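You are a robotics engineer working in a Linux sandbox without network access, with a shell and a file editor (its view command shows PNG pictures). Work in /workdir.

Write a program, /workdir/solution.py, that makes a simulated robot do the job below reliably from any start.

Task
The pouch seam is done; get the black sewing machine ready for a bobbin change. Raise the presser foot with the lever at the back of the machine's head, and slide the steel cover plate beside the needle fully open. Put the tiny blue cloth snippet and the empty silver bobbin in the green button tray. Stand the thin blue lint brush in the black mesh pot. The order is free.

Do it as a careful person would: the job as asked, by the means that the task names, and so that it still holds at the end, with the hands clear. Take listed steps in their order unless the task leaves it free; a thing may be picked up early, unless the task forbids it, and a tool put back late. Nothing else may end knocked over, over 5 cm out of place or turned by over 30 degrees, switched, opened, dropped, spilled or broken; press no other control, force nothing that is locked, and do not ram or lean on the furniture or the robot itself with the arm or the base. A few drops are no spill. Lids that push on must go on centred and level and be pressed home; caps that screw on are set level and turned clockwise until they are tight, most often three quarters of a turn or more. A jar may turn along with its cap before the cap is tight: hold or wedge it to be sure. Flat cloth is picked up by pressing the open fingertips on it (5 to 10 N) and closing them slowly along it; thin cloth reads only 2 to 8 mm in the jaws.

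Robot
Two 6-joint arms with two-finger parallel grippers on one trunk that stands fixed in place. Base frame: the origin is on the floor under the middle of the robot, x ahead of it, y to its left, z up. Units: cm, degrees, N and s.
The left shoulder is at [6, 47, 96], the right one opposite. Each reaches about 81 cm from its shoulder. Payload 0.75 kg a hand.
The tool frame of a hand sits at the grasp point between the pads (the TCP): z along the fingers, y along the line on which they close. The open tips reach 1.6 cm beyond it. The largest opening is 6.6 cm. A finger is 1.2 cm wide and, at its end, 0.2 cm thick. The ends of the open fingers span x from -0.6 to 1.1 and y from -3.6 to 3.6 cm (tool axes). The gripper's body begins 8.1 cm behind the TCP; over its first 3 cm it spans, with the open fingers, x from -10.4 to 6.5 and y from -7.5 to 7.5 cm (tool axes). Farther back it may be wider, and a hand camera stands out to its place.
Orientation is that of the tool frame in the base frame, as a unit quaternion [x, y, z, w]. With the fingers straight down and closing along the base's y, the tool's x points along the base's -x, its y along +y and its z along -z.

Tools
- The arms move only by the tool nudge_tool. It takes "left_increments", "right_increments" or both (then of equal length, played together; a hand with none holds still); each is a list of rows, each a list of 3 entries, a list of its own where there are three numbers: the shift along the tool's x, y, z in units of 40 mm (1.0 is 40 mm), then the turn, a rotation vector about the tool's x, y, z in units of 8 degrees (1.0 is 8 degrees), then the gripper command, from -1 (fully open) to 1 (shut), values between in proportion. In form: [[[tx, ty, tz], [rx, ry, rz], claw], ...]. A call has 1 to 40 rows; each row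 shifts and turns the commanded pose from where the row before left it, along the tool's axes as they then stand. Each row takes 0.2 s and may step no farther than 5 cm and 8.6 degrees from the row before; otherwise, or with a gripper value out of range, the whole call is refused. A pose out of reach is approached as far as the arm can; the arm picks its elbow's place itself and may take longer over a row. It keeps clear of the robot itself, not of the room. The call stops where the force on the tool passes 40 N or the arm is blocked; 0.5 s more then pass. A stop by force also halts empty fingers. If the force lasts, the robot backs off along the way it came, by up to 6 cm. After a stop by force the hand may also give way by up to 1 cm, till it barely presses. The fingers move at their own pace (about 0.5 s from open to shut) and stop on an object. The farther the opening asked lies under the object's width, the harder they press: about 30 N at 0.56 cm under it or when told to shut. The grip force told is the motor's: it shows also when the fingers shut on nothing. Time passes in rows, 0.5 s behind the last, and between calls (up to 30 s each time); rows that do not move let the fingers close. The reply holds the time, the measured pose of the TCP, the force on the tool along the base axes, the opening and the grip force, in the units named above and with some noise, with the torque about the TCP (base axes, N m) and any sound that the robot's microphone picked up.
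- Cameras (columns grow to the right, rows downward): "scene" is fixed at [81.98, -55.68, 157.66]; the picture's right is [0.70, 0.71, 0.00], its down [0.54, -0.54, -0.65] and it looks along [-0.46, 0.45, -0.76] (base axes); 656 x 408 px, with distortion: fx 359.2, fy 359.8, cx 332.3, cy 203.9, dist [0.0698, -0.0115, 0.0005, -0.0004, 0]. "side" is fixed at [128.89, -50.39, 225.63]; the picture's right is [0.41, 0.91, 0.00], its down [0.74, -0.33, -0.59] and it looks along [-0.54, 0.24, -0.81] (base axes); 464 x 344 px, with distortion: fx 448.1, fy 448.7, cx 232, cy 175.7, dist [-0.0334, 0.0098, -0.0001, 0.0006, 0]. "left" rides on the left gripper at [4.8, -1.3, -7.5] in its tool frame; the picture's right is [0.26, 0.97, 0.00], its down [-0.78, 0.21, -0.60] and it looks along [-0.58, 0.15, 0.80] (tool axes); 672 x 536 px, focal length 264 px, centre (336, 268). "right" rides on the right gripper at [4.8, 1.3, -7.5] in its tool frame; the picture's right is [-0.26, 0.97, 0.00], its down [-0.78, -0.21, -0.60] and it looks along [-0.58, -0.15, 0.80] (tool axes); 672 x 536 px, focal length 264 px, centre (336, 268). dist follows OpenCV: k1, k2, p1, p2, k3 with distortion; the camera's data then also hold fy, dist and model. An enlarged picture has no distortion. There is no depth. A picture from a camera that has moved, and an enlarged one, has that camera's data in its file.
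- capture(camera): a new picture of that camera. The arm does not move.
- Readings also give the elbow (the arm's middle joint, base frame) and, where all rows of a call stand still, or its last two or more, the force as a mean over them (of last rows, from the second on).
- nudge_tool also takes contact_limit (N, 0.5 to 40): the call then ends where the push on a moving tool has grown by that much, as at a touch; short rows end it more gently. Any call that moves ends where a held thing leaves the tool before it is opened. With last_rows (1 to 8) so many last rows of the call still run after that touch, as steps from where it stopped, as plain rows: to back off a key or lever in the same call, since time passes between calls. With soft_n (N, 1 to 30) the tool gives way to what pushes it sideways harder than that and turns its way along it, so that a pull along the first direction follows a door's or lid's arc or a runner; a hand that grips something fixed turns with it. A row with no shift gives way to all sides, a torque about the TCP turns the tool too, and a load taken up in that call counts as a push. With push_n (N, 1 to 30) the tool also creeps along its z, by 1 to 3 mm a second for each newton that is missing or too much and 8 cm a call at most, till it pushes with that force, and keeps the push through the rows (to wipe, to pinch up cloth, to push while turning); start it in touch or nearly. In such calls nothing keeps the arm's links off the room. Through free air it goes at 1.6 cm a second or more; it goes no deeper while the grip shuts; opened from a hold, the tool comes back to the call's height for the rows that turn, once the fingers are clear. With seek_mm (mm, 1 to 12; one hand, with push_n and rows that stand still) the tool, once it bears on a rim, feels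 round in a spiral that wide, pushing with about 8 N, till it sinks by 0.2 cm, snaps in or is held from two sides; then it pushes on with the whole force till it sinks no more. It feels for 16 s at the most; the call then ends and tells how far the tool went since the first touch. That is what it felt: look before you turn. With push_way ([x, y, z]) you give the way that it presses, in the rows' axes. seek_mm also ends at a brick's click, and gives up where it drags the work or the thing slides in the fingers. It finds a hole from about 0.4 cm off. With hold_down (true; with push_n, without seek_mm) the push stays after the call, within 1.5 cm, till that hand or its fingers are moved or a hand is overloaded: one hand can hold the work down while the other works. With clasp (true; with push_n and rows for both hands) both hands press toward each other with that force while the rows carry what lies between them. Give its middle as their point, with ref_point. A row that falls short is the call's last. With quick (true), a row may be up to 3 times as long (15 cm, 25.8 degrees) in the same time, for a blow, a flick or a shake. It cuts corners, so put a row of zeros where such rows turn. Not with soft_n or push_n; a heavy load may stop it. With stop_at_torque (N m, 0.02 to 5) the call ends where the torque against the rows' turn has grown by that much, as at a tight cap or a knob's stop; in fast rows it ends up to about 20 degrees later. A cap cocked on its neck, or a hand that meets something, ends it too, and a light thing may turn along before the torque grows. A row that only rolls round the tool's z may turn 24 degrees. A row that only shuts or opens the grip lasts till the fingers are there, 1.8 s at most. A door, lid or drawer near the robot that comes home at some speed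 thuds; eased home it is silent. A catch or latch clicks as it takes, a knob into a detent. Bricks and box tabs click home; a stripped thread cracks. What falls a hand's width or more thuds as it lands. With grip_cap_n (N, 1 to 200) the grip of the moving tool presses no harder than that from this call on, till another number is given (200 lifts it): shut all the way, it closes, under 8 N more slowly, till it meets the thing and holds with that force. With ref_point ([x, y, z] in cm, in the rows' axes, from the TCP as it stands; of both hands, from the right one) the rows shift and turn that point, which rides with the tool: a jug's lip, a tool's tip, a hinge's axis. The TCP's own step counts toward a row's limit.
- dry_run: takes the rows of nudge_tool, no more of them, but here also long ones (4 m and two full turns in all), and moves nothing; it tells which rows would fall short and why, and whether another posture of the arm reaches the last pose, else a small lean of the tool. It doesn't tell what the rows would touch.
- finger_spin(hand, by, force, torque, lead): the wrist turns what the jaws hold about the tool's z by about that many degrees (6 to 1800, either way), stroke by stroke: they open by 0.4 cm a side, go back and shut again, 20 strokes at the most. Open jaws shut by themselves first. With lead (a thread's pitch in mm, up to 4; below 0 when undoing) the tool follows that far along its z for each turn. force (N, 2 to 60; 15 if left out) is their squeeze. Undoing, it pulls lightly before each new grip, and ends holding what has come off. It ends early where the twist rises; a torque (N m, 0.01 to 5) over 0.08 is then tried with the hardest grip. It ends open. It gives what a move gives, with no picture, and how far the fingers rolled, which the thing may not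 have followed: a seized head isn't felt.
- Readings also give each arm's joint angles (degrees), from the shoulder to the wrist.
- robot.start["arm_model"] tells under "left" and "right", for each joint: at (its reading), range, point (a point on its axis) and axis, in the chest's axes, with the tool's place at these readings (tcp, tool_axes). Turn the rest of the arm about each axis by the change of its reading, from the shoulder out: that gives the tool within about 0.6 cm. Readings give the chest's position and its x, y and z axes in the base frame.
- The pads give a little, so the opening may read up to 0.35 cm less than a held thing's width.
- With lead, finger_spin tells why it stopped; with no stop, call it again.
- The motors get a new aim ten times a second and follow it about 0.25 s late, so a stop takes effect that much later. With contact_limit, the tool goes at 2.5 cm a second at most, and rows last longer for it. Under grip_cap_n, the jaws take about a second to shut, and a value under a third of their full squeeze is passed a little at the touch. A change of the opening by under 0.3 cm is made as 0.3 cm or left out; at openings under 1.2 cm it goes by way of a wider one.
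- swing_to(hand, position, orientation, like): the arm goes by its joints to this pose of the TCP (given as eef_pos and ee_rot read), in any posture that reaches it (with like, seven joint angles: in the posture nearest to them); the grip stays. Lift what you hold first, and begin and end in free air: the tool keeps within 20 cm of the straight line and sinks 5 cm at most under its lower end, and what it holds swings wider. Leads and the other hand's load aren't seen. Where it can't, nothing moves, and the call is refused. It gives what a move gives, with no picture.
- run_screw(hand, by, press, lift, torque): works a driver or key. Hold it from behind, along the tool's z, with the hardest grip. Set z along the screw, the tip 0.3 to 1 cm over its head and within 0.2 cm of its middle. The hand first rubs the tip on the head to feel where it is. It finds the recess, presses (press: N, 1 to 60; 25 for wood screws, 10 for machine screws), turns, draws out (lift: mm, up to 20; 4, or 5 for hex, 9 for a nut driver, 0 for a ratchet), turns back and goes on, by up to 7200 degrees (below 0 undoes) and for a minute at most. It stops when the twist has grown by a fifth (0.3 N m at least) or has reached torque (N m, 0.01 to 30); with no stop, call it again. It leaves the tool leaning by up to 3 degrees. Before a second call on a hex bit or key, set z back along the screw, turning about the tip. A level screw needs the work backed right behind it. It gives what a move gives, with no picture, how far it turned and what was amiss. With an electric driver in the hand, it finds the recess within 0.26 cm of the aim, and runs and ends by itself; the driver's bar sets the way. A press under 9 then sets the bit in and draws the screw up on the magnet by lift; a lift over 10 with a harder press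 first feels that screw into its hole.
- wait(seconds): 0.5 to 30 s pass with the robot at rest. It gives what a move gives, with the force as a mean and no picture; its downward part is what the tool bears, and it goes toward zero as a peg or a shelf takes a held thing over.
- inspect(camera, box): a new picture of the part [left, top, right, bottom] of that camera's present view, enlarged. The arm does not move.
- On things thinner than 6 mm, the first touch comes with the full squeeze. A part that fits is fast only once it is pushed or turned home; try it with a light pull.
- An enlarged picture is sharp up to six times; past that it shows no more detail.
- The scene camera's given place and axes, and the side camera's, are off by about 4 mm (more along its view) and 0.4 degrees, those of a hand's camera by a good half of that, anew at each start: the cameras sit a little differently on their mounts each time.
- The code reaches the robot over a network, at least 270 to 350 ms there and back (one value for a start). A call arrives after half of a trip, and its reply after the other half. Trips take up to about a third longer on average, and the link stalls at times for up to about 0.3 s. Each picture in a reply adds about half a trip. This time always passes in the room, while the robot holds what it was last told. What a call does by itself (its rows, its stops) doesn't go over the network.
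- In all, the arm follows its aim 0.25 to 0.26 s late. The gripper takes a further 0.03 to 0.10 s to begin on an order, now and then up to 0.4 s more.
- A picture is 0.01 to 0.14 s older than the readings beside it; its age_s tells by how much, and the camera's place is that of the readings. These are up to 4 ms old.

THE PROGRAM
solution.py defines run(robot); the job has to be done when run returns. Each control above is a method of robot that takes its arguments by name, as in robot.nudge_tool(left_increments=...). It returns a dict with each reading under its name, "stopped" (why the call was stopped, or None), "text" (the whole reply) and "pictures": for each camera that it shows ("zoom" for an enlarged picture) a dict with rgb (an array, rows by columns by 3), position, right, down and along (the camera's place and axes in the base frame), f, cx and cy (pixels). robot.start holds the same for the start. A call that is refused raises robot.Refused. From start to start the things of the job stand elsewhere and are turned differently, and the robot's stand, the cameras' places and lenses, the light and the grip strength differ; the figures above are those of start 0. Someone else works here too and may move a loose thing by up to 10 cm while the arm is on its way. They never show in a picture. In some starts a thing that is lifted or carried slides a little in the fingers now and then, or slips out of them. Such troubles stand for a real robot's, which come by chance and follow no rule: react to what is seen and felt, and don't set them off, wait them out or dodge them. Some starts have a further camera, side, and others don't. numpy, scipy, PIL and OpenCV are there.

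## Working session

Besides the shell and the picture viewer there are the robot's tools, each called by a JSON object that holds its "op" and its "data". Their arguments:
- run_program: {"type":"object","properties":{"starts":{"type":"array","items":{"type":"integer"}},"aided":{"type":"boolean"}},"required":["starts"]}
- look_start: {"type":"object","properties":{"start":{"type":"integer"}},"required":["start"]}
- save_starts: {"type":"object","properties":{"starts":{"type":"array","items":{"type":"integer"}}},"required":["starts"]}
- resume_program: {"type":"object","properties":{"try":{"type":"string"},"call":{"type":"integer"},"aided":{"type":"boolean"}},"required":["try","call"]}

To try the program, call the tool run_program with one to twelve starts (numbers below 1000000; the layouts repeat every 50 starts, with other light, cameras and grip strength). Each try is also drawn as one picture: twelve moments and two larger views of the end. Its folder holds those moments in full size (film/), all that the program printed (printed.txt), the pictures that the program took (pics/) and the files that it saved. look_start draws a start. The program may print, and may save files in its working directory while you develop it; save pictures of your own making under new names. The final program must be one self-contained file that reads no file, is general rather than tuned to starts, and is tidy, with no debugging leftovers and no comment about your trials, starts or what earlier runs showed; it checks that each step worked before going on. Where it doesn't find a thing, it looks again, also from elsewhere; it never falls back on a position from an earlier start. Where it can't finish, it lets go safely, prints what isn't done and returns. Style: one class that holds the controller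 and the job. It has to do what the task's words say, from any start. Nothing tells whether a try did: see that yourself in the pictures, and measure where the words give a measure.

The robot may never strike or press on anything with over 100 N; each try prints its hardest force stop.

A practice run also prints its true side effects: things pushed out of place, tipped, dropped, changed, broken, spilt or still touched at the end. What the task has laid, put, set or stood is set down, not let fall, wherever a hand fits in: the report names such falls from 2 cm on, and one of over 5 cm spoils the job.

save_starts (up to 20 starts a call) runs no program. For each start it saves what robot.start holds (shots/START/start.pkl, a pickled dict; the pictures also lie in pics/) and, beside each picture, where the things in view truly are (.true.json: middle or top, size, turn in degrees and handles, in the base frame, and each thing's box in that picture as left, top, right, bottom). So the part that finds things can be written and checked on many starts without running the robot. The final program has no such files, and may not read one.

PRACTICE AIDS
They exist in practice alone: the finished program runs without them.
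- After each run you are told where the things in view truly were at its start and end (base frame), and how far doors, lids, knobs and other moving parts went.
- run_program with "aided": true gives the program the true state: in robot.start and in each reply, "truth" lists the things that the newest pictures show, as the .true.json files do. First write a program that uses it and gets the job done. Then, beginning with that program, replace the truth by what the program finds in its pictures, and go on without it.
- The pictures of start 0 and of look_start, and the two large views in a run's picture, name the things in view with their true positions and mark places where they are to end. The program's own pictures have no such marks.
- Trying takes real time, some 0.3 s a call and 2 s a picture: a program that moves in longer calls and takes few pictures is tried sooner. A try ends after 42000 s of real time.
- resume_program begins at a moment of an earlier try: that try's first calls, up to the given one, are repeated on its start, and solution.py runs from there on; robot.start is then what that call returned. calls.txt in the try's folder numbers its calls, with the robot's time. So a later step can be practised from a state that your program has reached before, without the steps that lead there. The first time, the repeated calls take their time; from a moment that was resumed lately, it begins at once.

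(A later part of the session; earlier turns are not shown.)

```bash
cd /workdir && ls && wc -l src/*.py job.py && cat src/0_head.py src/a_core.py
```

```text
__pycache__
anom.sh
build.sh
camerr.py
dev.py
devjob.py
devsol.py
ed.py
job.py
mont.py
pics
rect.py
reg.py
runs
shots
show.py
solution.py
src
start0
summ.py
t1.py
t10.py
t11.py
t12.py
t13.py
t14.py
t15.py
t16.py
t17.py
t18.py
t19.py
t2.py
t20.py
t21.py
t22.py
t23.py
t24.py
t25.py
t26.py
t27.py
t28.py
t3.py
t4.py
t5.py
t6.py
t7.py
t8.py
t9.py
td.py
tf.py
tl.py
tp.py
v
   102 src/0_head.py
   210 src/a_core.py
   240 src/b_view.py
   283 src/c_find.py
   135 src/d_plan.py
   104 src/e_look.py
   475 src/f_job.py
  1549 job.py
  3098 total
"""Gets the sewing machine ready for a bobbin change and tidies the table leaf beside it."""

import itertools
import math
from functools import partial
from types import SimpleNamespace

import cv2
import numpy as np
from scipy.optimize import least_squares
from scipy.spatial.transform import Rotation

STEPS = {"foot": "raise the presser foot", "plate": "slide the cover plate open", "snippet": "put the snippet in the tray",
         "bobbin": "put the empty bobbin in the tray", "brush": "stand the lint brush in the pot"}

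# Lengths are in cm, angles in degrees.
TOP = 75.8
WORK_AREA = np.array([[22.0, -48.0], [76.0, 46.0]])
FULL_OPENING = 6.6

# The things of the job.
TRAY_SIDE, TRAY_HEIGHT, BUTTON_TOP = 10.0, 2.6, TOP + 0.8
POT_RADIUS, POT_HEIGHT, POT_FLOOR = 4.0, 9.8, TOP + 0.4
BOBBIN_RADIUS, BOBBIN_HEIGHT = 1.0, 1.2
BRUSH_LENGTH, HANDLE_LENGTH, BRUSH_HEIGHT = 15.0, 11.3, 0.8

# The machine, from the middle of its shut cover plate: x across the bed, y toward the hand wheel.
BED_TOP = 76.0
BED_OUTLINE = [(-7.5 - 3.2j, -3.3 - 3.2j), (3.3 - 3.2j, 7.7 - 3.2j), (-8.8 - 2j, -8.8 + 12j), (9.05 - 2j, 9.05 + 20j)]
PLATE_OUTLINE = [(-3 - 3.15j, 3 - 3.15j), (-3.1 - 3j, -3.1 + 3j), (3.1 - 3j, 3.1 + 3j), (-3 + 3.2j, 3 + 3.2j)]
LEVER_PIVOT, LEVER_PADDLE, LEVER_SWING = np.array([-3.5, 4.7, 87.2]), np.array([-5.7, 4.7, 82.6]), 80.0
PLATE_LENGTH, PLATE_TRAVEL = 6.35, 5.2
LEAF_MIDDLE, LEAF_HALF = np.array([3.0, -31.0]), np.array([17.8, 22.3])

# For each thing to carry: the jaws' opening to take it, and the widths that they read on it.
OPENING = {"bobbin": 3.4, "snippet": 2.2, "brush": 3.0}
HELD_WIDTH = {"bobbin": (0.9, 2.5), "snippet": (0.03, 1.0), "brush": (0.45, 1.9)}
RETREAT = 7.0

# A vessel whose outline fits less well than this is partly hidden, and its place is unsure.
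CLEAR_FIT = {"tray": 0.26, "pot": 0.41}

# In N. Folded cloth is held lightly, or it jumps away when it is let go.
CLOTH_SQUEEZE, FULL_SQUEEZE = 7, 200

# Upright shapes to keep clear of: middle, half sides, rounding, top, and whether hollow.
SHAPES = {
    "machine": [((0, 6), (3.5, 3.8), 0, 96.5, False), ((-1.9, 2.4), (1.4, 1.3), 0, 87.6, False),
                ((-6, 4.7), (3, 0.6), 0, 89.3, False), ((0, 24), (5, 16), 0, 100, False)],
    "tray": [((0, 0), (4.1, 4.1), 1.0, TOP + TRAY_HEIGHT, True)],
    "pot": [((0, 0), (0, 0), POT_RADIUS, TOP + POT_HEIGHT, False)],
    "brush": [((0, 0), (BRUSH_LENGTH / 2, 0.7), 0, TOP + BRUSH_HEIGHT, False)],
    "filled pot": [((0, 0), (0, 0), 6.0, POT_FLOOR + BRUSH_LENGTH, False)],
    "snippet": [((0, 0), (1.2, 0), 0.4, TOP + 0.4, False)],
    "bobbin": [((0, 0), (0, 0), BOBBIN_RADIUS, TOP + BOBBIN_HEIGHT, False)],
    "wound bobbin": [((0, 0), (0, 0), BOBBIN_RADIUS, TOP + BOBBIN_HEIGHT, False)],
}

# From shoulder to wrist: up to where an arm moves and feels well, and how far it may stretch if it must.
EASY_SPAN, STRETCHED_SPAN = 58.0, 59.5

# Stances of the hands, high over the table: place, heading and lean.
WAYPOINT = {"left": ([24, 22, 110], -50), "right": ([32, -28, 106], 30)}
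PARKED = {"left": ([12, 72, 112], 76), "right": ([24, -50, 110], -10)}
OUTLOOKS = {
    "left": [([32, 8, 106], -50), ([32, 8, 106], 30), ([38, 0, 100], -50, 25), ([30, -2, 98], 0, 40),
             ([36, -2, 97], -10, 10), ([26, 6, 100], 10, 40), ([28, 18, 106], -70, -5)],
    "right": [([32, -24, 104], 20), ([38, -18, 96], -30), ([38, -18, 96], 115), ([50, -14, 96], 35, 30),
              ([44, -28, 96], 90, 35), ([42, -22, 96], -60, 30), ([36, -10, 104], 55, -10)],
}
SWEEP = [([x, y, 96], heading, 20) for x, y, heading in (
    (34, -32, 0), (46, -36, 10), (50, -22, 30), (34, -16, 20), (34, -6, 60), (48, -8, 45), (44, -20, -50), (44, -28, 100))]

# In the tool frame: the middle of the fingers' pads, where they take small things, and the middle and
# half width of their ends.
PAD, PINCH, TIP = (np.array([0.25, 0.0, z]) for z in (0.8, 1.15, 1.6))
TIP_HALF = 0.63

# How far each joint stays behind its command, for its friction.
FRICTION_LAG = np.array([0.13, 1.05, 0.55, 0.1, 0.35, 0.15])

# Expected size of an arm's errors: six joint offsets, three sags, then turn and shift of the
# hand camera on its mount, and of the map against the base.
ERROR_SPREAD = np.array([2, 2, 2, 4, 4, 4] + [0.6] * 3 + [0.25] * 6 + [0.35] * 3 + [0.7] * 3)


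class BobbinChange:
    def __init__(self, robot):
        self.robot = robot
        self.reading = robot.start
        self.arms = {hand: self.make_arm(hand) for hand in ("left", "right")}
        self.left, self.right = self.arms["left"], self.arms["right"]
        self.grid = self.make_grid(WORK_AREA[0] - 4, WORK_AREA[1] + 4, 0.1)
        self.map_detail = self.map_valid = None
        self.things = {}
        self.held = None
        self.missed = []
        self.tray_before = {}
        self.tray_spots = []
        self.pot_filled = False
        self.longest_span = EASY_SPAN

    # ------------------------------------------------------------ geometry

    @staticmethod
    def pose(place, axes=None):
        matrix = np.eye(4)
        matrix[:3, 3] = place
        if axes is not None:
            matrix[:3, :3] = axes
        return matrix

    @staticmethod
    def turn(axis, degrees):
        i, j = {"x": (1, 2), "y": (2, 0), "z": (0, 1)}[axis]
        c, s = math.cos(math.radians(degrees)), math.sin(math.radians(degrees))
        matrix = np.eye(3)
        matrix[i, i], matrix[i, j], matrix[j, i], matrix[j, j] = c, -s, s, c
        return matrix

    @staticmethod
    def carry(pose, points):
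        return np.asarray(points, float) @ pose[:3, :3].T + pose[:3, 3]

    @staticmethod
    def heading(vector):
        return math.degrees(math.atan2(vector[1], vector[0]))

    def shifted(self, pose, shift):
        return self.pose(pose[:3, 3] + shift, pose[:3, :3])

    def between(self, start, goal, share):
        spin = Rotation.from_matrix(start[:3, :3].T @ goal[:3, :3]).as_rotvec()
        return self.pose(start[:3, 3] + share * (goal - start)[:3, 3],
                         start[:3, :3] @ Rotation.from_rotvec(share * spin).as_matrix())

    @staticmethod
    def gap(start, goal):
        """Distance and angle between two poses."""
        cosine = (np.sum(start[:3, :3] * goal[:3, :3]) - 1) / 2
        return np.linalg.norm((goal - start)[:3, 3]), math.degrees(math.acos(np.clip(cosine, -1, 1)))

    def pointing(self, heading, lean=0.0, roll=0.0):
        """Tool axes: fingers leaning from straight down toward a heading, rolled about their own line."""
        return self.turn("z", heading) @ self.turn("y", 180 - lean) @ self.turn("z", roll)

    # ---------------------------------------------------------- kinematics

    def make_arm(self, hand):
        start = self.robot.start
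        model = start["arm_model"][hand]
        point = np.array(model["point"])
        upper = point[3] - point[1]
        tool = self.pose(np.add(start["chest position"], model["tcp"]), np.array(model["tool_axes"]).T)
        return SimpleNamespace(
            name=hand, side=np.sign(model["axis"][0][2]),
            shoulder=point[1] + start["chest position"],
            upper=np.linalg.norm(upper), fore=np.linalg.norm(point[5] - point[3]),
            palm=np.linalg.norm(model["tcp"] - point[5]),
            crank=math.degrees(math.atan2(math.hypot(*upper[:2]), upper[2])) - model["at"][1],
            limits=np.delete(model["range"], 2, axis=0),
            mount=np.linalg.inv(tool) @ self.stated_pose(start["pictures"][hand]),
            errors=np.zeros(len(ERROR_SPREAD)), fixes=[], lag=FRICTION_LAG.copy(), lead=np.zeros(6),
            excess=np.zeros(6), opening=min(start[hand + "_gripper_width"], FULL_OPENING))

    def links(self, arm, joints):
        """Elbow, wrist and tool pose at these joint angles."""
        waist, shoulder, elbow, twist, pitch, roll = joints
        base = self.turn("z", arm.side * waist)
        bend = arm.shoulder + arm.upper * (base @ self.turn("y", shoulder + arm.crank))[:, 2]
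        fore = base @ self.turn("y", shoulder + elbow)
        wrist = bend + arm.fore * fore[:, 2]
        axes = fore @ self.turn("z", arm.side * twist) @ self.turn("y", pitch) @ self.turn("z", arm.side * roll)
        return bend, wrist, self.pose(wrist + arm.palm * axes[:, 2], axes)

    def joints(self, arm, pose):
        """Joint angles for a tool pose, elbow up and wrist bent forward."""
        way = pose[:3, 3] - arm.palm * pose[:3, 2] - arm.shoulder
        span = min(np.linalg.norm(way), arm.upper + arm.fore - 1e-6)
        inner = [math.degrees(math.acos(min(1.0, (a * a + span * span - b * b) / (2 * a * span))))
                 for a, b in ((arm.upper, arm.fore), (arm.fore, arm.upper))]
        slope = math.degrees(math.atan2(math.hypot(*way[:2]), way[2]))
        waist, shoulder = self.heading(way), slope - inner[0] - arm.crank
        rest = (self.turn("z", waist) @ self.turn("y", slope + inner[1])).T @ pose[:3, :3]
        return np.array([arm.side * waist, shoulder, slope + inner[1] - shoulder,
                         arm.side * self.heading(rest[:2, 2]),
                         math.degrees(math.acos(np.clip(rest[2, 2], -1, 1))),
                         arm.side * self.heading([-rest[2, 0], rest[2, 1]])])

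    def joint_errors(self, arm, joints, errors):
        """Offsets of the joints, and their sag under the arm's weight."""
        _, shoulder, elbow, twist, pitch, _ = np.radians(joints)
        wrist = np.sin(shoulder + elbow) * np.cos(pitch) + np.cos(shoulder + elbow) * np.sin(pitch) * np.cos(twist)
        fore = np.sin(shoulder + elbow) + wrist / 3
        upper = np.sin(shoulder + math.radians(arm.crank)) + fore
        return errors[:6] + [0, errors[6] * upper / 2, errors[7] * fore, 0, errors[8] * wrist, 0]

    def small_pose(self, six):
        return self.pose(six[3:], Rotation.from_rotvec(six[:3], degrees=True).as_matrix())

    def map_offset(self, errors):
        middle = self.pose([*WORK_AREA.mean(axis=0), TOP])
        return middle @ self.small_pose(errors[15:21]) @ np.linalg.inv(middle)

    def true_pose(self, arm, read, errors=None):
        """Where the tool lies on the map when the motors read this pose."""
        errors = arm.errors if errors is None else errors
        joints = self.joints(arm, read)
        return self.map_offset(errors) @ self.links(arm, joints + self.joint_errors(arm, joints, errors))[2]

    def motor_joints(self, arm, pose):
        """Motor angles that bring the tool to this pose on the map."""
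        joints = self.joints(arm, np.linalg.inv(self.map_offset(arm.errors)) @ pose)
        return joints - self.joint_errors(arm, joints, arm.errors)

    def read_pose(self, arm):
        return self.pose(self.reading[arm.name + "_eef_pos"],
                         Rotation.from_quat(self.reading[arm.name + "_ee_rot"]).as_matrix())

    def where(self, arm):
        return self.true_pose(arm, self.read_pose(arm))

    def width(self, arm):
        return self.reading[arm.name + "_gripper_width"]

    # -------------------------------------------------------------- motion

    def rows(self, arm, path):
        """Rows that lead the commanded pose through a list of poses, from the first on."""
        rows, claw = [], self.claw(arm.opening)
        for here, goal in zip(path, path[1:]):
            shift = goal[:3, 3] - here[:3, 3]
            spin = Rotation.from_matrix(here[:3, :3].T @ goal[:3, :3]).as_rotvec(degrees=True)
            count = max(1, math.ceil(np.linalg.norm(shift) / 4.8), math.ceil(np.linalg.norm(spin) / 8.3))
            for i in range(count):
                axes = here[:3, :3] @ Rotation.from_rotvec(spin * i / count, degrees=True).as_matrix()
                rows.append([(axes.T @ shift / count / 4).tolist(), (spin / count / 8).tolist(), claw])
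        return rows

    @staticmethod
    def claw(opening):
        return float(np.clip(1 - 2 * opening / FULL_OPENING, -1, 1))

    def send(self, arm, rows, **options):
        """Plays rows; False if the robot stopped them."""
        for first in range(0, len(rows), 40):
            self.reading = self.robot.nudge_tool(**{arm.name + "_increments": rows[first:first + 40]}, **options)
            if self.reading["stopped"]:
                arm.lead[:] = arm.excess[:] = 0
                return False
        return True

    def follow(self, arm, postures, **options):
        """Moves through motor postures, each joint's command running ahead by the lag of its friction."""
        postures = [self.joints(arm, self.read_pose(arm)), *postures]
        leads = [arm.lead]
        for before, after in zip(postures, postures[1:]):
            leads.append(np.clip(leads[-1] + (after - before) / 0.06, -1, 1))
        path = [self.links(arm, posture + lead * arm.lag)[2] for posture, lead in zip(postures, leads)]
        arm.lead = leads[-1]
        if not self.send(arm, self.rows(arm, path), **options):
            return False
        if not options:
            short = postures[-1] - self.joints(arm, self.read_pose(arm))
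            arm.excess += short
            learned = arm.lag + 0.08 * (leads[-1] - leads[0]) * np.clip(short + 0.15 * arm.lag * -leads[-1], -1, 1)
            arm.lag = np.clip(learned, 0.3 * FRICTION_LAG, 1.6 * FRICTION_LAG)
        return True

    def ease_off(self, arm):
        """Takes back what the command has run ahead of a blocked arm, so that it doesn't spring when it comes free."""
        here = self.joints(arm, self.read_pose(arm))
        self.send(arm, self.rows(arm, [self.links(arm, here + share * arm.excess)[2] for share in (1, 0.5, 0)]))
        arm.excess[:] = 0

    def glide(self, arm, *poses, step=1.5, **options):
        """Moves in straight lines through poses on the map, this far in each row."""
        postures, here = [], self.where(arm)
        for goal in poses:
            count = max(1, math.ceil(np.divide(self.gap(here, goal), (step, 7)).max()))
            postures += [self.motor_joints(arm, self.between(here, goal, (i + 1) / count)) for i in range(count)]
            here = goal
        return self.follow(arm, postures, **options)

    def settle(self, arm, pose, within=0.12, step=1.0, tries=5):
        """Moves to a pose, and corrects what friction and sag leave; False if it is stopped or stays far off."""
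        for _ in range(tries):
            before = self.distance(arm, pose)
            if before < within:
                break
            if not self.glide(arm, pose, step=step) or self.distance(arm, pose) > max(0.9 * before, within + 0.9):
                return False
        return self.distance(arm, pose) < within + 0.6

    def distance(self, arm, pose):
        return self.gap(self.where(arm), pose)[0]

    def swing(self, arm, *poses):
        """Moves through poses on the map, evenly in the joints."""
        here, postures = self.joints(arm, self.read_pose(arm)), []
        for goal in (self.motor_joints(arm, pose) for pose in poses):
            way = np.linalg.norm(self.links(arm, goal)[2][:3, 3] - self.links(arm, here)[2][:3, 3])
            count = max(1, math.ceil(np.abs(goal - here).max() / 6), math.ceil(way / 3))
            postures += list(np.linspace(here, goal, count + 1)[1:])
            here = goal
        return self.follow(arm, postures)

    def jaws(self, arm, *openings, **options):
        """Takes the fingers through these openings, a row for each, and gives the width that they end at."""
        arm.opening = openings[-1]
        self.send(arm, [[[0, 0, 0], [0, 0, 0], self.claw(opening)] for opening in openings], **options)
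        return self.width(arm)
```

```bash
cd /workdir && cat src/b_view.py src/c_find.py
```

```text
    # ------------------------------------------------------------ pictures

    def stated_pose(self, picture):
        left, _, right = np.linalg.svd(np.array([picture["right"], picture["down"], picture["along"]]).T)
        return self.pose(picture["position"], left @ right)

    def camera_pose(self, arm, read, errors=None):
        errors = arm.errors if errors is None else errors
        return self.true_pose(arm, read, errors) @ arm.mount @ self.small_pose(errors[9:15])

    def make_view(self, camera, picture):
        """A picture with its lens and its pose on the map."""
        lens = np.array([[picture["f"], 0, picture["cx"] - 0.5],
                         [0, picture.get("fy", picture["f"]), picture["cy"] - 0.5], [0, 0, 1]])
        view = SimpleNamespace(camera=camera, rgb=np.ascontiguousarray(picture["rgb"], np.uint8), lens=lens,
                               pose=self.stated_pose(picture), read=None)
        if camera in self.arms:
            arm = self.arms[camera]
            view.read = view.pose @ np.linalg.inv(arm.mount)
            view.pose = self.camera_pose(arm, view.read)
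        return view

    def shoot(self, camera, box=None):
        if box is None:
            return self.make_view(camera, self.robot.capture(camera=camera)["pictures"][camera])
        reply = self.robot.inspect(camera=camera, box=[int(round(edge)) for edge in box])
        return self.make_view(camera, reply["pictures"]["zoom"])

    def plain_view(self, camera):
        """The whole field of a camera as it stands now, without a new picture."""
        view = self.make_view(camera, self.robot.start["pictures"][camera])
        if camera in self.arms:
            view.pose = self.camera_pose(self.arms[camera], self.read_pose(self.arms[camera]))
        return view

    def project(self, view, points):
        local = self.carry(np.linalg.inv(view.pose), points) @ view.lens.T
        return local[..., :2] / np.maximum(local[..., 2:], 1e-3)

    def shows(self, view, point):
        pixel = self.project(view, point)
        return bool((pixel > 0).all() and (pixel < view.rgb.shape[1::-1]).all())

    def ground(self, view, pixels, height, pose=None):
        """Where the rays through these pixels meet a level plane."""
        pose = view.pose if pose is None else pose
        rays = np.c_[pixels, np.ones(len(pixels))] @ (pose[:3, :3] @ np.linalg.inv(view.lens)).T
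        return pose[:2, 3] + rays[:, :2] * (height - pose[2, 3]) / np.minimum(rays[:, 2:], -1e-3)

    @staticmethod
    def make_grid(low, high, cell):
        """A level raster: its rows run along x, its columns along y."""
        low = np.array(low, float)
        rows, columns = np.ceil((np.array(high) - low) / cell).astype(int) + 1
        return SimpleNamespace(low=low, cell=cell, shape=(rows, columns),
                               x=low[0] + cell * np.arange(rows)[:, None],
                               y=low[1] + cell * np.arange(columns)[None, :])

    def flatten(self, view, image, grid, height):
        """An image of a view as seen straight from above, true for things at this height."""
        cells = np.array([[0, grid.cell, grid.low[0]], [grid.cell, 0, grid.low[1]], [0, 0, height], [0, 0, 1]])
        warp = view.lens @ (np.linalg.inv(view.pose) @ cells)[:3]
        flat = cv2.warpPerspective(image, warp, grid.shape[::-1], flags=cv2.INTER_LINEAR | cv2.WARP_INVERSE_MAP)
        depth = warp[2, 0] * np.arange(grid.shape[1]) + warp[2, 1] * np.arange(grid.shape[0])[:, None] + warp[2, 2]
        flat[depth < 1] = 0
        return flat

    def covered(self, view, grid, height):
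        inside = np.zeros(view.rgb.shape[:2], np.float32)
        inside[2:-2, 2:-2] = 1
        return self.flatten(view, inside, grid, height) > 0.99

    def mosaic(self, camera, zoom=3.5):
        """One sharp view of the work area, joined from enlargements of a fixed camera."""
        plain = self.plain_view(camera)
        size = np.array(plain.rgb.shape[1::-1])
        area = self.make_grid(*WORK_AREA, 2.0)
        spots = np.stack(np.broadcast_arrays(area.x, area.y, TOP), axis=-1).reshape(-1, 3)
        pixels = self.project(plain, spots)
        pixels = pixels[((pixels > 0) & (pixels < size)).all(axis=1)]
        low, high = np.maximum(pixels.min(axis=0) - 8, 0), np.minimum(pixels.max(axis=0) + 8, size)
        tile = size / zoom
        counts = np.ceil((high - low) / (tile - 10)).astype(int)
        lens = np.array([[zoom, 0, -zoom * low[0]], [0, zoom, -zoom * low[1]], [0, 0, 1]]) @ plain.lens
        canvas = np.zeros((*np.ceil(zoom * (high - low)[::-1]).astype(int), 3), np.uint8)
        for index in np.ndindex(*counts):
            corner = np.minimum(low + (tile - 10) * index, size - tile)
            if not ((pixels > corner + 5) & (pixels < corner + tile - 5)).all(axis=1).any():
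                continue
            part = self.shoot(camera, [*corner, *(corner + tile)])
            warp = lens @ np.linalg.inv(part.lens)
            inside = cv2.warpPerspective(np.full(part.rgb.shape[:2], 255, np.uint8), warp, canvas.shape[1::-1]) == 255
            canvas[inside] = cv2.warpPerspective(part.rgb, warp, canvas.shape[1::-1])[inside]
        return SimpleNamespace(camera=camera, rgb=canvas, lens=lens, pose=plain.pose, read=None)

    # ------------------------------------------------- locating the hands

    @staticmethod
    def logs(rgb, blur=1.0):
        return np.log(cv2.GaussianBlur(rgb.astype(np.float32), (0, 0), blur) + 4).transpose(2, 0, 1)

    def woodiness(self, rgb):
        red, green, blue = self.logs(rgb)
        return (red - blue > 0.25) & (red - green > 0.1) & (red > 3.7)

    def goldness(self, rgb):
        red, green, blue = self.logs(rgb)
        return (green - blue > 0.4) & (red - green < 0.2) & (red - green > -0.1) & (green > 4.3)

    def grain(self, view, grid):
        """The fine pattern of the table's wood and the machine's bed, and where it is valid."""
        rgb = self.flatten(view, cv2.GaussianBlur(view.rgb, (0, 0), 0.6), grid, TOP)
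        valid = cv2.erode(self.woodiness(rgb).astype(np.uint8), np.ones((5, 5)))
        valid |= cv2.dilate(self.goldness(rgb).astype(np.uint8), np.ones((7, 7)))
        valid = (valid > 0) & self.covered(view, grid, TOP)
        if view.read is not None:
            x, y, z = view.pose[:3, 3]
            valid &= np.hypot(grid.x - x, grid.y - y) < 2.0 * (z - TOP) + 4
        weight = valid.astype(np.float32)

        def mean(image, spread):
            return cv2.GaussianBlur(image * weight, (0, 0), spread) / (cv2.GaussianBlur(weight, (0, 0), spread) + 1e-4)

        light = np.log(rgb.mean(axis=2, dtype=np.float32) + 5)
        detail = (mean(light, 1) - mean(light, 6)) * weight
        return detail / np.sqrt(mean(detail * detail, 6) + 0.008 ** 2), valid

    def match_patches(self, view, half, reach, most):
        """Correlation of patches of a hand's view with the map: their pixels, places and surfaces."""
        size = np.array(view.rgb.shape[1::-1])
        rim = self.ground(view, size * np.array([[0, 0], [1, 0], [1, 1], [0, 1]]), TOP)
        span = 2.0 * (view.pose[2, 3] - TOP) + 4
        limits = np.array([np.maximum(rim.min(axis=0), view.pose[:2, 3] - span),
                           np.minimum(rim.max(axis=0), view.pose[:2, 3] + span)])
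        first, last = np.clip(np.rint((limits - self.grid.low) / self.grid.cell), 0, self.grid.shape).astype(int)
        if (last - first).min() < 4 * half:
            return None
        grid = self.make_grid(*(self.grid.low + np.array([first, last - 2]) * self.grid.cell), self.grid.cell)
        detail, valid = self.grain(view, grid)
        window = (2 * half + 1,) * 2
        known = self.map_valid[first[0]:, first[1]:][:grid.shape[0], :grid.shape[1]]
        full = np.minimum(cv2.blur(valid.astype(np.float32), window), cv2.blur(known.astype(np.float32), window))
        full = full[half:-half, half:-half] > 0.45
        stride = max(half // 2, int(math.sqrt(full.sum() / most)))
        cells = np.argwhere(full[::stride, ::stride]) * stride
        if len(cells) < 12:
            return None
        padded, wide = np.pad(self.map_detail, reach), 2 * (half + reach) + 1
        surfaces = [cv2.matchTemplate(padded[first[0] + r:, first[1] + c:][:wide, :wide],
                                      detail[r:r + window[0], c:c + window[0]], cv2.TM_CCORR_NORMED)
                    for r, c in cells]
        places = grid.low + (cells + half) * grid.cell
        return self.project(view, np.c_[places, np.full(len(places), TOP)]), places, np.nan_to_num(surfaces)

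    def align_roughly(self, view, centre, spread):
        """Searches widely for the camera pose at which most patches fit the map."""
        reach = 60
        found = self.match_patches(view, 18, reach, 150)
        if found is None:
            return
        pixels, places, surfaces = found
        surfaces = np.array([cv2.dilate(np.maximum(surface, 0), np.ones((5, 5))) ** 2 for surface in surfaces])
        rays = np.c_[pixels, np.ones(len(pixels))] @ (view.pose[:3, :3] @ np.linalg.inv(view.lens)).T
        random, best = np.random.default_rng(0), np.zeros((1, 6))
        for count, scale in ((20000, 1), (4000, 0.3), (3000, 0.2), (3000, 0.12), (2000, 0.07)):
            tries = best[random.integers(len(best), size=count)] + random.normal(size=(count, 6)) * spread * scale
            turns = Rotation.from_rotvec(tries[:, :3], degrees=True).as_matrix()
            eyes = centre + turns @ (view.pose[:3, 3] - centre) + tries[:, 3:]
            ways = turns @ rays.T
            hits = eyes[:, :2, None] + ways[:, :2] * (TOP - eyes[:, 2, None, None]) / np.minimum(ways[:, 2:], -1e-3)
            cells = np.clip(np.rint((hits - places.T) / self.grid.cell) + reach, 0, 2 * reach).astype(int)
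            votes = surfaces[np.arange(len(places)), cells[:, 0], cells[:, 1]].mean(axis=1)
            best = tries[np.argsort(-votes)[:100]]
        view.pose = self.pose(centre) @ self.small_pose(best[0]) @ self.pose(-centre) @ view.pose

    def align_finely(self, view, centre, reach):
        """Fits the camera pose to the patches' peaks; gives its covariance and the share that agree."""
        found = self.match_patches(view, 16, reach, 300)
        if found is None:
            return None, 0.0
        pairs = []
        for pixel, place, surface in zip(*found):
            i, j = np.unravel_index(surface.argmax(), surface.shape)
            if surface[i, j] < 0.4 or min(i, j) == 0 or max(i, j) == 2 * reach:
                continue
            s = surface[i - 1:i + 2, j - 1:j + 2].astype(float)
            cross = (s[0, 2] + s[2, 0] - s[2, 2] - s[0, 0]) / 4
            curve = np.array([[2 * s[1, 1] - s[2, 1] - s[0, 1], cross], [cross, 2 * s[1, 1] - s[1, 2] - s[1, 0]]])
            sharp, ways = np.linalg.eigh(curve)
            if sharp[0] > 1e-6:
                rest = np.clip(np.linalg.solve(curve, [s[2, 1] - s[0, 1], s[1, 2] - s[1, 0]]) / 2, -1, 1)
                pairs.append((pixel, place + (rest + [i - reach, j - reach]) * self.grid.cell,
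                              (ways * np.sqrt(sharp / (1.05 - s[1, 1]))).T))
        if len(pairs) < 12:
            return None, 0.0
        pixels, places, weights = map(np.array, zip(*pairs))

        def moved(six):
            return self.pose(centre) @ self.small_pose(six) @ self.pose(-centre) @ view.pose

        def misfit(six):
            miss = (self.ground(view, pixels, TOP, moved(six)) - places) / self.grid.cell
            return np.r_[2 * np.einsum("nij,nj->ni", weights, miss).ravel(), six / [10, 10, 10, 3, 3, 3]]

        fit = least_squares(misfit, np.zeros(6), loss="cauchy")
        view.pose = moved(fit.x)
        agree = np.linalg.norm(fit.fun[:-6].reshape(-1, 2), axis=1) < 1.5
        return np.linalg.pinv(fit.jac.T @ fit.jac), agree.sum() / len(found[0])

    def locate(self, view):
        """Finds a hand's view on the map and refits that arm's errors; False if it doesn't match."""
        arm = self.arms[view.camera]
        guess, centre = self.camera_pose(arm, view.read), self.true_pose(arm, view.read)[:3, 3]
        spread = np.array([3.0, 3.0, 3.0, 0.6, 0.6, 0.6]) / (1 + len(arm.fixes) / 2)
        for twist in (0, 6, -6) if len(arm.fixes) < 2 else (0,):
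            view.pose = self.pose(centre) @ self.small_pose(np.array([0, 0, twist, 0, 0, 0])) @ self.pose(-centre) @ guess
            for _ in range(2 if not arm.fixes else 1 if len(arm.fixes) < 5 else 0):
                self.align_roughly(view, centre, spread)
            for reach in (10, 5, 4):
                covariance, share = self.align_finely(view, centre, reach)
            if share > 0.35:
                noise = 9 * covariance + np.diag([0.12, 0.12, 0.12, 0.06, 0.06, 0.06]) ** 2
                arm.fixes.append((view.read, view.pose, centre, np.linalg.inv(np.linalg.cholesky(noise))))
                self.fit_errors(arm)
                break
        view.pose = self.camera_pose(arm, view.read)
        return share > 0.35

    def fit_errors(self, arm):
        def misfit(errors):
            parts = [errors / ERROR_SPREAD]
            for read, seen, centre, weight in arm.fixes:
                miss = seen @ np.linalg.inv(self.camera_pose(arm, read, errors))
                spin = Rotation.from_matrix(miss[:3, :3]).as_rotvec(degrees=True)
                parts.append(weight @ np.r_[spin, self.carry(miss, centre) - centre])
            return np.concatenate(parts)

        arm.errors = least_squares(misfit, arm.errors, loss="soft_l1", f_scale=1.5, x_scale=ERROR_SPREAD,
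                                   ftol=1e-4, max_nfev=25).x


    # ------------------------------------------------------ finding things

    def edges(self, view, grid, height):
        """Directions of the edges at this height, as doubled angles; a clear edge has length one."""
        flat = cv2.GaussianBlur(np.log(self.flatten(view, view.rgb, grid, height) + np.float32(10)), (0, 0), 0.8)
        field = ((cv2.Sobel(flat, -1, 0, 1) + 1j * cv2.Sobel(flat, -1, 1, 0)) ** 2).sum(axis=2)
        return field / (np.abs(field) + 0.6) * cv2.erode(self.covered(view, grid, height).astype(np.uint8), np.ones((7, 7)))

    @staticmethod
    def outline_fit(field, grid, *lines):
        """For every cell, how well edges follow these lines (complex points) drawn round it."""
        half = int(max(np.abs(line).max() for line in lines) / grid.cell) + 2
        kernel = np.zeros((2 * half + 1,) * 2, np.complex64)
        for line in lines:
            cells = np.rint(line / grid.cell) + half * (1 + 1j)
            np.add.at(kernel, (cells.real.astype(int), cells.imag.astype(int)), -np.exp(2j * np.angle(np.gradient(line))))
        kernel /= sum(map(len, lines))
        return sum(cv2.filter2D(part(field).astype(np.float32), -1, part(kernel), borderType=cv2.BORDER_CONSTANT)
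                   for part in (np.real, np.imag))

    @staticmethod
    def circle(radius):
        return radius * np.exp(2j * np.pi * np.arange(360) / 360)
< truncated lines 265-275 >
...ject(view, points).reshape(1, -1, 2).astype(np.float32)
        return np.log(cv2.remap(view.rgb, pixels, None, cv2.INTER_LINEAR)[0] + 4.0)

    def ring(self, view, place, radius, height):
        line = self.circle(radius)[::5]
        return self.colours(view, np.c_[place[0] + line.real, place[1] + line.imag, np.full(len(line), height)])

    @staticmethod
    def patches(mask, grid):
        """Place, direction and size of each patch of a mask."""
        found = []
        for contour in cv2.findContours(mask.astype(np.uint8), cv2.RETR_EXTERNAL, cv2.CHAIN_APPROX_NONE)[0]:
            middle, sides, angle = cv2.minAreaRect(contour[:, 0, ::-1].copy())
            found.append(SimpleNamespace(
                place=grid.low + np.array(middle) * grid.cell, yaw=angle + 90 * (sides[1] > sides[0]),
                length=(max(sides) + 1) * grid.cell, breadth=(min(sides) + 1) * grid.cell,
                area=(cv2.contourArea(contour) + len(contour) / 2) * grid.cell ** 2))
        return sorted(found, key=lambda patch: -patch.area)

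    def footprint(self, view, grid, mask, height):
        """A mask of a view as seen from above, for things at this height over the table."""
        flat = self.flatten(view, mask.astype(np.float32), grid, TOP + height) > 0.5
        return cv2.morphologyEx(flat.astype(np.uint8), cv2.MORPH_CLOSE, np.ones((3, 3)))

    def inside(self, place, name, half_sides):
        """Whether a place lies within a rectangle round a known thing."""
        if name not in self.things:
            return False
        thing = self.things[name]
        return bool((np.abs((place - thing.place) @ self.turn("z", thing.yaw)[:2, :2]) < half_sides).all())

    def frame(self, thing, height=0.0):
        return self.pose([*thing.place, height], self.turn("z", thing.yaw))

    def turned_fit(self, field, grid, outline, yaws):
        """The place and turn at which an outline of straight pieces fits the edges best."""
        lines = [np.linspace(start, end, int(abs(end - start) * 10)) for start, end in outline]
        best = SimpleNamespace(score=0.0)
        for yaw in yaws:
            score = self.outline_fit(field, grid, *(line * np.exp(1j * math.radians(yaw)) for line in lines))
            if score.max() > best.score:
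                cell = np.array(np.unravel_index(score.argmax(), score.shape))
                best = SimpleNamespace(place=grid.low + cell * grid.cell, yaw=yaw, score=score.max())
        return best

    def see_machine(self, views):
        """The middle of the shut cover plate, from the outline of the machine's bed."""
        grid = self.make_grid(*WORK_AREA, 0.1)
        field = sum(self.edges(view, grid, BED_TOP) for view in views)
        field /= np.maximum(sum(self.covered(view, grid, BED_TOP) for view in views), 1)
        machine = self.turned_fit(field, grid, BED_OUTLINE + PLATE_OUTLINE, range(-10, 11))
        return machine if machine.score > 0.28 else None

    def see_plate(self, view):
        """How far the cover plate stands open, from the edges across its track; None if they don't show."""
        cell = 0.05
        across, along = np.linspace(-2.7, 2.7, 19), np.arange(4.0, -9.5, -cell)
        track = self.carry(self.frame(self.things["machine"]), [[x, y, BED_TOP] for x in across for y in along])
        colours = cv2.GaussianBlur(self.colours(view, track).reshape(len(across), len(along), 3), (7, 1), 1.2)
        steps = np.quantile(np.linalg.norm(np.gradient(colours, axis=1), axis=2), 0.35, axis=0)
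        edge = steps / (steps + 0.06)
        length = round(PLATE_LENGTH / cell)
        score, travel = max(
            (edge[seam] + edge[seam + gap] + edge[seam + gap + length] - 2 * edge[seam + gap:][8:length - 8].max(), gap * cell)
            for seam in range(9, 24) for gap in range(round(PLATE_TRAVEL / cell) + 6))
        self.debug("plate", score, travel)
        return travel if score > 1.0 else None

    def see_tray(self, view, grid):
        red, green, blue = self.logs(view.rgb)
        teal = (green - red > 0.25) & (blue - red > 0.1) & (green - blue > -0.15) & (green > 3.0)
        sides = [((half - 4j) * 1j ** k, (half + 4j) * 1j ** k) for half in (TRAY_SIDE / 2, TRAY_SIDE / 2 - 0.25)
                 for k in range(4)]
        for patch in self.patches(self.footprint(view, grid, teal, TRAY_HEIGHT / 2), grid)[:2]:
            if patch.area > 12 and patch.breadth > 3:
                near = self.make_grid(patch.place - 10, patch.place + 10, 0.1)
                field = sum(self.edges(view, near, TOP + height) / 2
                            * cv2.dilate(self.footprint(view, near, teal, height), np.ones((5, 5)))
                            for height in (0.5, TRAY_HEIGHT))
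                tray = self.turned_fit(field, near, sides, range(0, 90, 3))
                if tray.score > 0.1:
                    return tray
        return None

    def see_pot(self, view, grid):
        rim = self.outline_fit(self.edges(view, grid, TOP + POT_HEIGHT), grid,
                               self.circle(POT_RADIUS), self.circle(POT_RADIUS - 0.3))
        foot = self.outline_fit(self.edges(view, grid, TOP + 0.3), grid, self.circle(POT_RADIUS))
        for place, score in self.peaks((rim + foot) / 2, grid, 0.33, 4):
            return SimpleNamespace(place=place, yaw=0.0, score=score)
        return None

    def blueness(self, rgb):
        """Where a picture is blue; less of it shows where the blue is overexposed."""
        red, green, blue = self.logs(rgb, 0.7)
        clipped = np.clip(2 * (blue - 5.46), 0, 0.16)
        return (blue - red > 0.45 - clipped) & (blue - green > 0.25 - clipped) & (blue > 3.4)

    def see_brush(self, view, grid):
        """The brush by its blue handle; its yaw points to the bristles."""
        blue = self.footprint(view, grid, self.blueness(view.rgb), BRUSH_HEIGHT / 2)
        thick = cv2.morphologyEx(blue, cv2.MORPH_OPEN, cv2.getStructuringElement(cv2.MORPH_ELLIPSE, (9, 9)))
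        for handle in self.patches(thick, grid):
            if abs(handle.length - HANDLE_LENGTH) > 0.9 or handle.breadth > 2.2 or self.behind_pot(view, handle.place):
                continue
            ends = []
            for yaw in (handle.yaw, handle.yaw + 180):
                way = self.turn("z", yaw)[:2, 0]
                places = [handle.place + (HANDLE_LENGTH / 2 + beyond) * way for beyond in (0.8, 2.6, 3.1)]
                ferrule, bristles = (self.ring(view, place, 0.3, TOP + 0.7).mean(axis=0) for place in places[:2])
                likeness = min(ferrule.mean() - bristles.mean(), 1) - np.ptp(ferrule) - np.ptp(bristles)
                if not self.shows(view, [*places[2], TOP + 0.7]):
                    likeness = -0.4
                ends.append(SimpleNamespace(place=handle.place + (BRUSH_LENGTH - HANDLE_LENGTH) / 2 * way, yaw=yaw,
                                            score=likeness))
            if abs(ends[0].score - ends[1].score) > 0.4:
                return max(ends, key=lambda end: end.score)
        return None

    def on_wood(self, view, place, radius):
        red, green, blue = self.ring(view, place, radius, TOP).T
        return ((red - blue > 0.08) & (red > green)).mean() > 0.45

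    def see_snippet(self, view, grid):
        blue = self.footprint(view, grid, self.blueness(view.rgb), 0.2)
        if "brush" in self.things:
            half = np.array([[1, 1], [1, -1], [-1, -1], [-1, 1]]) * [BRUSH_LENGTH / 2 + 0.4, 0.95]
            corners = self.carry(self.frame(self.things["brush"]), np.c_[half, np.zeros(4)])[:, :2]
            cv2.fillConvexPoly(blue, np.rint((corners - grid.low) / grid.cell)[:, ::-1].astype(np.int32), 0)
        for patch in self.patches(blue, grid):
            if (patch.length < 4.2 and patch.breadth > 0.45 and 0.4 < patch.area < 3.6
                    and not self.inside(patch.place, "tray", TRAY_SIDE / 2) and self.on_wood(view, patch.place, 2.2)
                    and not self.behind_pot(view, patch.place)):
                return patch
        return None

    def behind_pot(self, view, place):
        """Whether the brush that stands in the pot may be what a view shows at a place."""
        if not self.pot_filled:
            return False
        ray = np.linspace([*place, TOP], view.pose[:3, 3], 200)
        ray = ray[ray[:, 2] < POT_FLOOR + BRUSH_LENGTH]
        reach = np.maximum(POT_RADIUS, 0.6 * (ray[:, 2] - TOP))
        return bool((np.linalg.norm(ray[:, :2] - self.things["pot"].place, axis=1) < reach).any())

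    def flanges(self, view, grid, height, least):
        """Places of discs with a hole in the middle, as big as a bobbin's."""
        field = self.edges(view, grid, height)
        score = np.minimum(self.outline_fit(field, grid, self.circle(BOBBIN_RADIUS)),
                           self.outline_fit(field, grid, self.circle(0.28)))
        return self.peaks(score, grid, least, 3.4)

    def see_bobbins(self, view, grid):
        """Bobbins on the table, each with the share of its side that shows thread; None if seen from straight above."""
        found = []
        for place, score in self.flanges(view, grid, TOP + BOBBIN_HEIGHT, 0.58):
            if self.inside(place, "tray", TRAY_SIDE / 2) or self.inside(place - [0, 15], "machine", [13, 19]):
                continue
            way = view.pose[:3, 3] - [*place, TOP]
            red, green, blue = self.colours(view, [
                [*(place + 0.8 * self.turn("z", self.heading(way) + aside)[:2, 0]), TOP + height]
                for aside in range(-50, 51, 10) for height in (0.2, 0.35, 0.5, 0.65)]).T
            thread = ((red - green > 0.25) & (blue - green > 0.05)).mean()
            slanted = np.hypot(*way[:2]) > 0.4 * way[2]
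            found.append(SimpleNamespace(place=place, yaw=0.0, score=score,
                                         thread=thread if slanted or thread > 0.2 else None))
        return found

    def see_tipped_bobbin(self, view, grid):
        """A bobbin on its side: a small clump of edges, grey in places, with bare wood all round."""
        edges = np.abs(self.edges(view, grid, TOP + BOBBIN_RADIUS)).astype(np.float32)
        offsets = np.hypot(*np.mgrid[-26:27, -26:27]) * grid.cell
        inner, outer = offsets < 1.2, (offsets > 1.9) & (offsets < 2.6)
        score = cv2.filter2D(edges, -1, inner / inner.sum() - 2 * outer / outer.sum(), borderType=cv2.BORDER_CONSTANT)
        wood = self.footprint(view, grid, self.woodiness(view.rgb), 0.5).astype(np.float32)
        score *= cv2.filter2D(wood, -1, outer / outer.sum(), borderType=cv2.BORDER_CONSTANT) > 0.93
        for place, _ in self.peaks(score, grid, 0.4, 4):
            red, _, blue = np.concatenate([self.ring(view, place, radius, TOP + BOBBIN_RADIUS) for radius in (0.2, 0.6)]).T
            taken = any(self.inside(place, name, 2.5) for name in ("pot", "wound bobbin", "snippet"))
            if (np.abs(red - blue) < 0.3).mean() > 0.2 and not (taken or self.inside(place - [0, 15], "machine", [15, 25])):
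                return SimpleNamespace(place=place, yaw=0.0)
        return None

    def in_tray(self, name):
        """Whether the newest view of the tray shows the bobbin, or blue cloth that an earlier one lacks."""
        if name in self.things or name not in self.tray_before:
            return False
        tray, before = self.things["tray"], self.tray_before[name]
        grid, old_grid = (self.make_grid(seen.place - 7, seen.place + 7, 0.1) for seen in (tray, before))
        if name == "bobbin":
            places = [place for height in (0.6, 1.2) for place, _ in self.flanges(tray.view, grid, BUTTON_TOP + height, 0.55)]
        else:
            blue, old = (self.footprint(view, cells, self.blueness(view.rgb), BUTTON_TOP - TOP)[:140, :140]
                         for view, cells in ((tray.view, grid), (before.view, old_grid)))
            places = [patch.place for patch in self.patches(blue > cv2.dilate(old, np.ones((7, 7))), grid) if patch.area > 0.2]
        return any(self.inside(place, "tray", TRAY_SIDE / 2 - 0.4) for place in places)

    def in_pot(self, views):
        """Whether the views agree on a blue handle that rises from the pot's floor to its rim."""
        disc = np.array([cell for cell in itertools.product(np.arange(-3.6, 3.7, 0.4), repeat=2) if math.hypot(*cell) < 3.7])
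        rise = np.linspace(0.1, 0.95, 10)[:, None, None, None]
        places = self.things["pot"].place + (1 - rise) * disc[:, None] + rise * disc[None]
        lines = np.concatenate([places, np.broadcast_to(POT_FLOOR + rise * 8.5, places[..., :1].shape)], axis=-1)
        shares = []
        for view in views:
            slack = int(view.lens[0, 0] / np.linalg.norm(view.pose[:3, 3] - lines[5, 0, 0])) | 1
            blue = cv2.dilate(self.blueness(view.rgb).astype(np.uint8), np.ones((slack, slack)))
            pixels = self.project(view, lines).reshape(len(rise) * len(disc), -1, 2).astype(np.float32)
            shares.append(cv2.remap(blue, pixels, None, cv2.INTER_NEAREST).reshape(len(rise), -1).mean(axis=0))
        self.debug("in pot", [share.max() for share in shares], np.min(shares, axis=0).max())
        return np.min(shares, axis=0).max() >= 0.6

    def note(self, view):
        """Takes in the loose things that a view shows, and gives their names."""
        if view is None:
            return set()
        front = self.things["machine"].place[1] + 9
        grid, seen = self.make_grid(WORK_AREA[0], [WORK_AREA[1, 0], front], 0.1), set()

        def record(name, thing):
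            if thing is None:
                return
            thing.view, known = view, self.things.get(name)
            clear = name not in CLEAR_FIT or thing.score > CLEAR_FIT[name]
            same = known is not None and np.linalg.norm(thing.place - known.place) < 1.2
            if known is None or (clear and (view.read is not None or not same)):
                self.things[name] = thing
            if known is None or clear or same:
                seen.add(name)

        record("tray", self.see_tray(view, grid))
        record("pot", self.see_pot(view, grid))
        if self.held is not None:
            return seen
        record("brush", self.see_brush(view, grid))
        record("snippet", self.see_snippet(view, grid))
        bobbins = self.see_bobbins(view, grid)
        for bobbin in bobbins:
            if (bobbin.thread or 0) > 0.2:
                record("wound bobbin", bobbin)
                if self.inside(bobbin.place, "bobbin", 1.3):
                    del self.things["bobbin"]
        empty = [bobbin for bobbin in bobbins
                 if (bobbin.thread or 0) <= 0.2 and not self.inside(bobbin.place, "wound bobbin", 1.3)]
        if not empty and "bobbin" in self.tray_before:
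            record("bobbin", self.see_tipped_bobbin(view, grid))
        record("bobbin", min(empty, default=None, key=lambda bobbin: (
            not self.inside(bobbin.place, "bobbin", 1.3), bobbin.thread is None)))
        return seen
```

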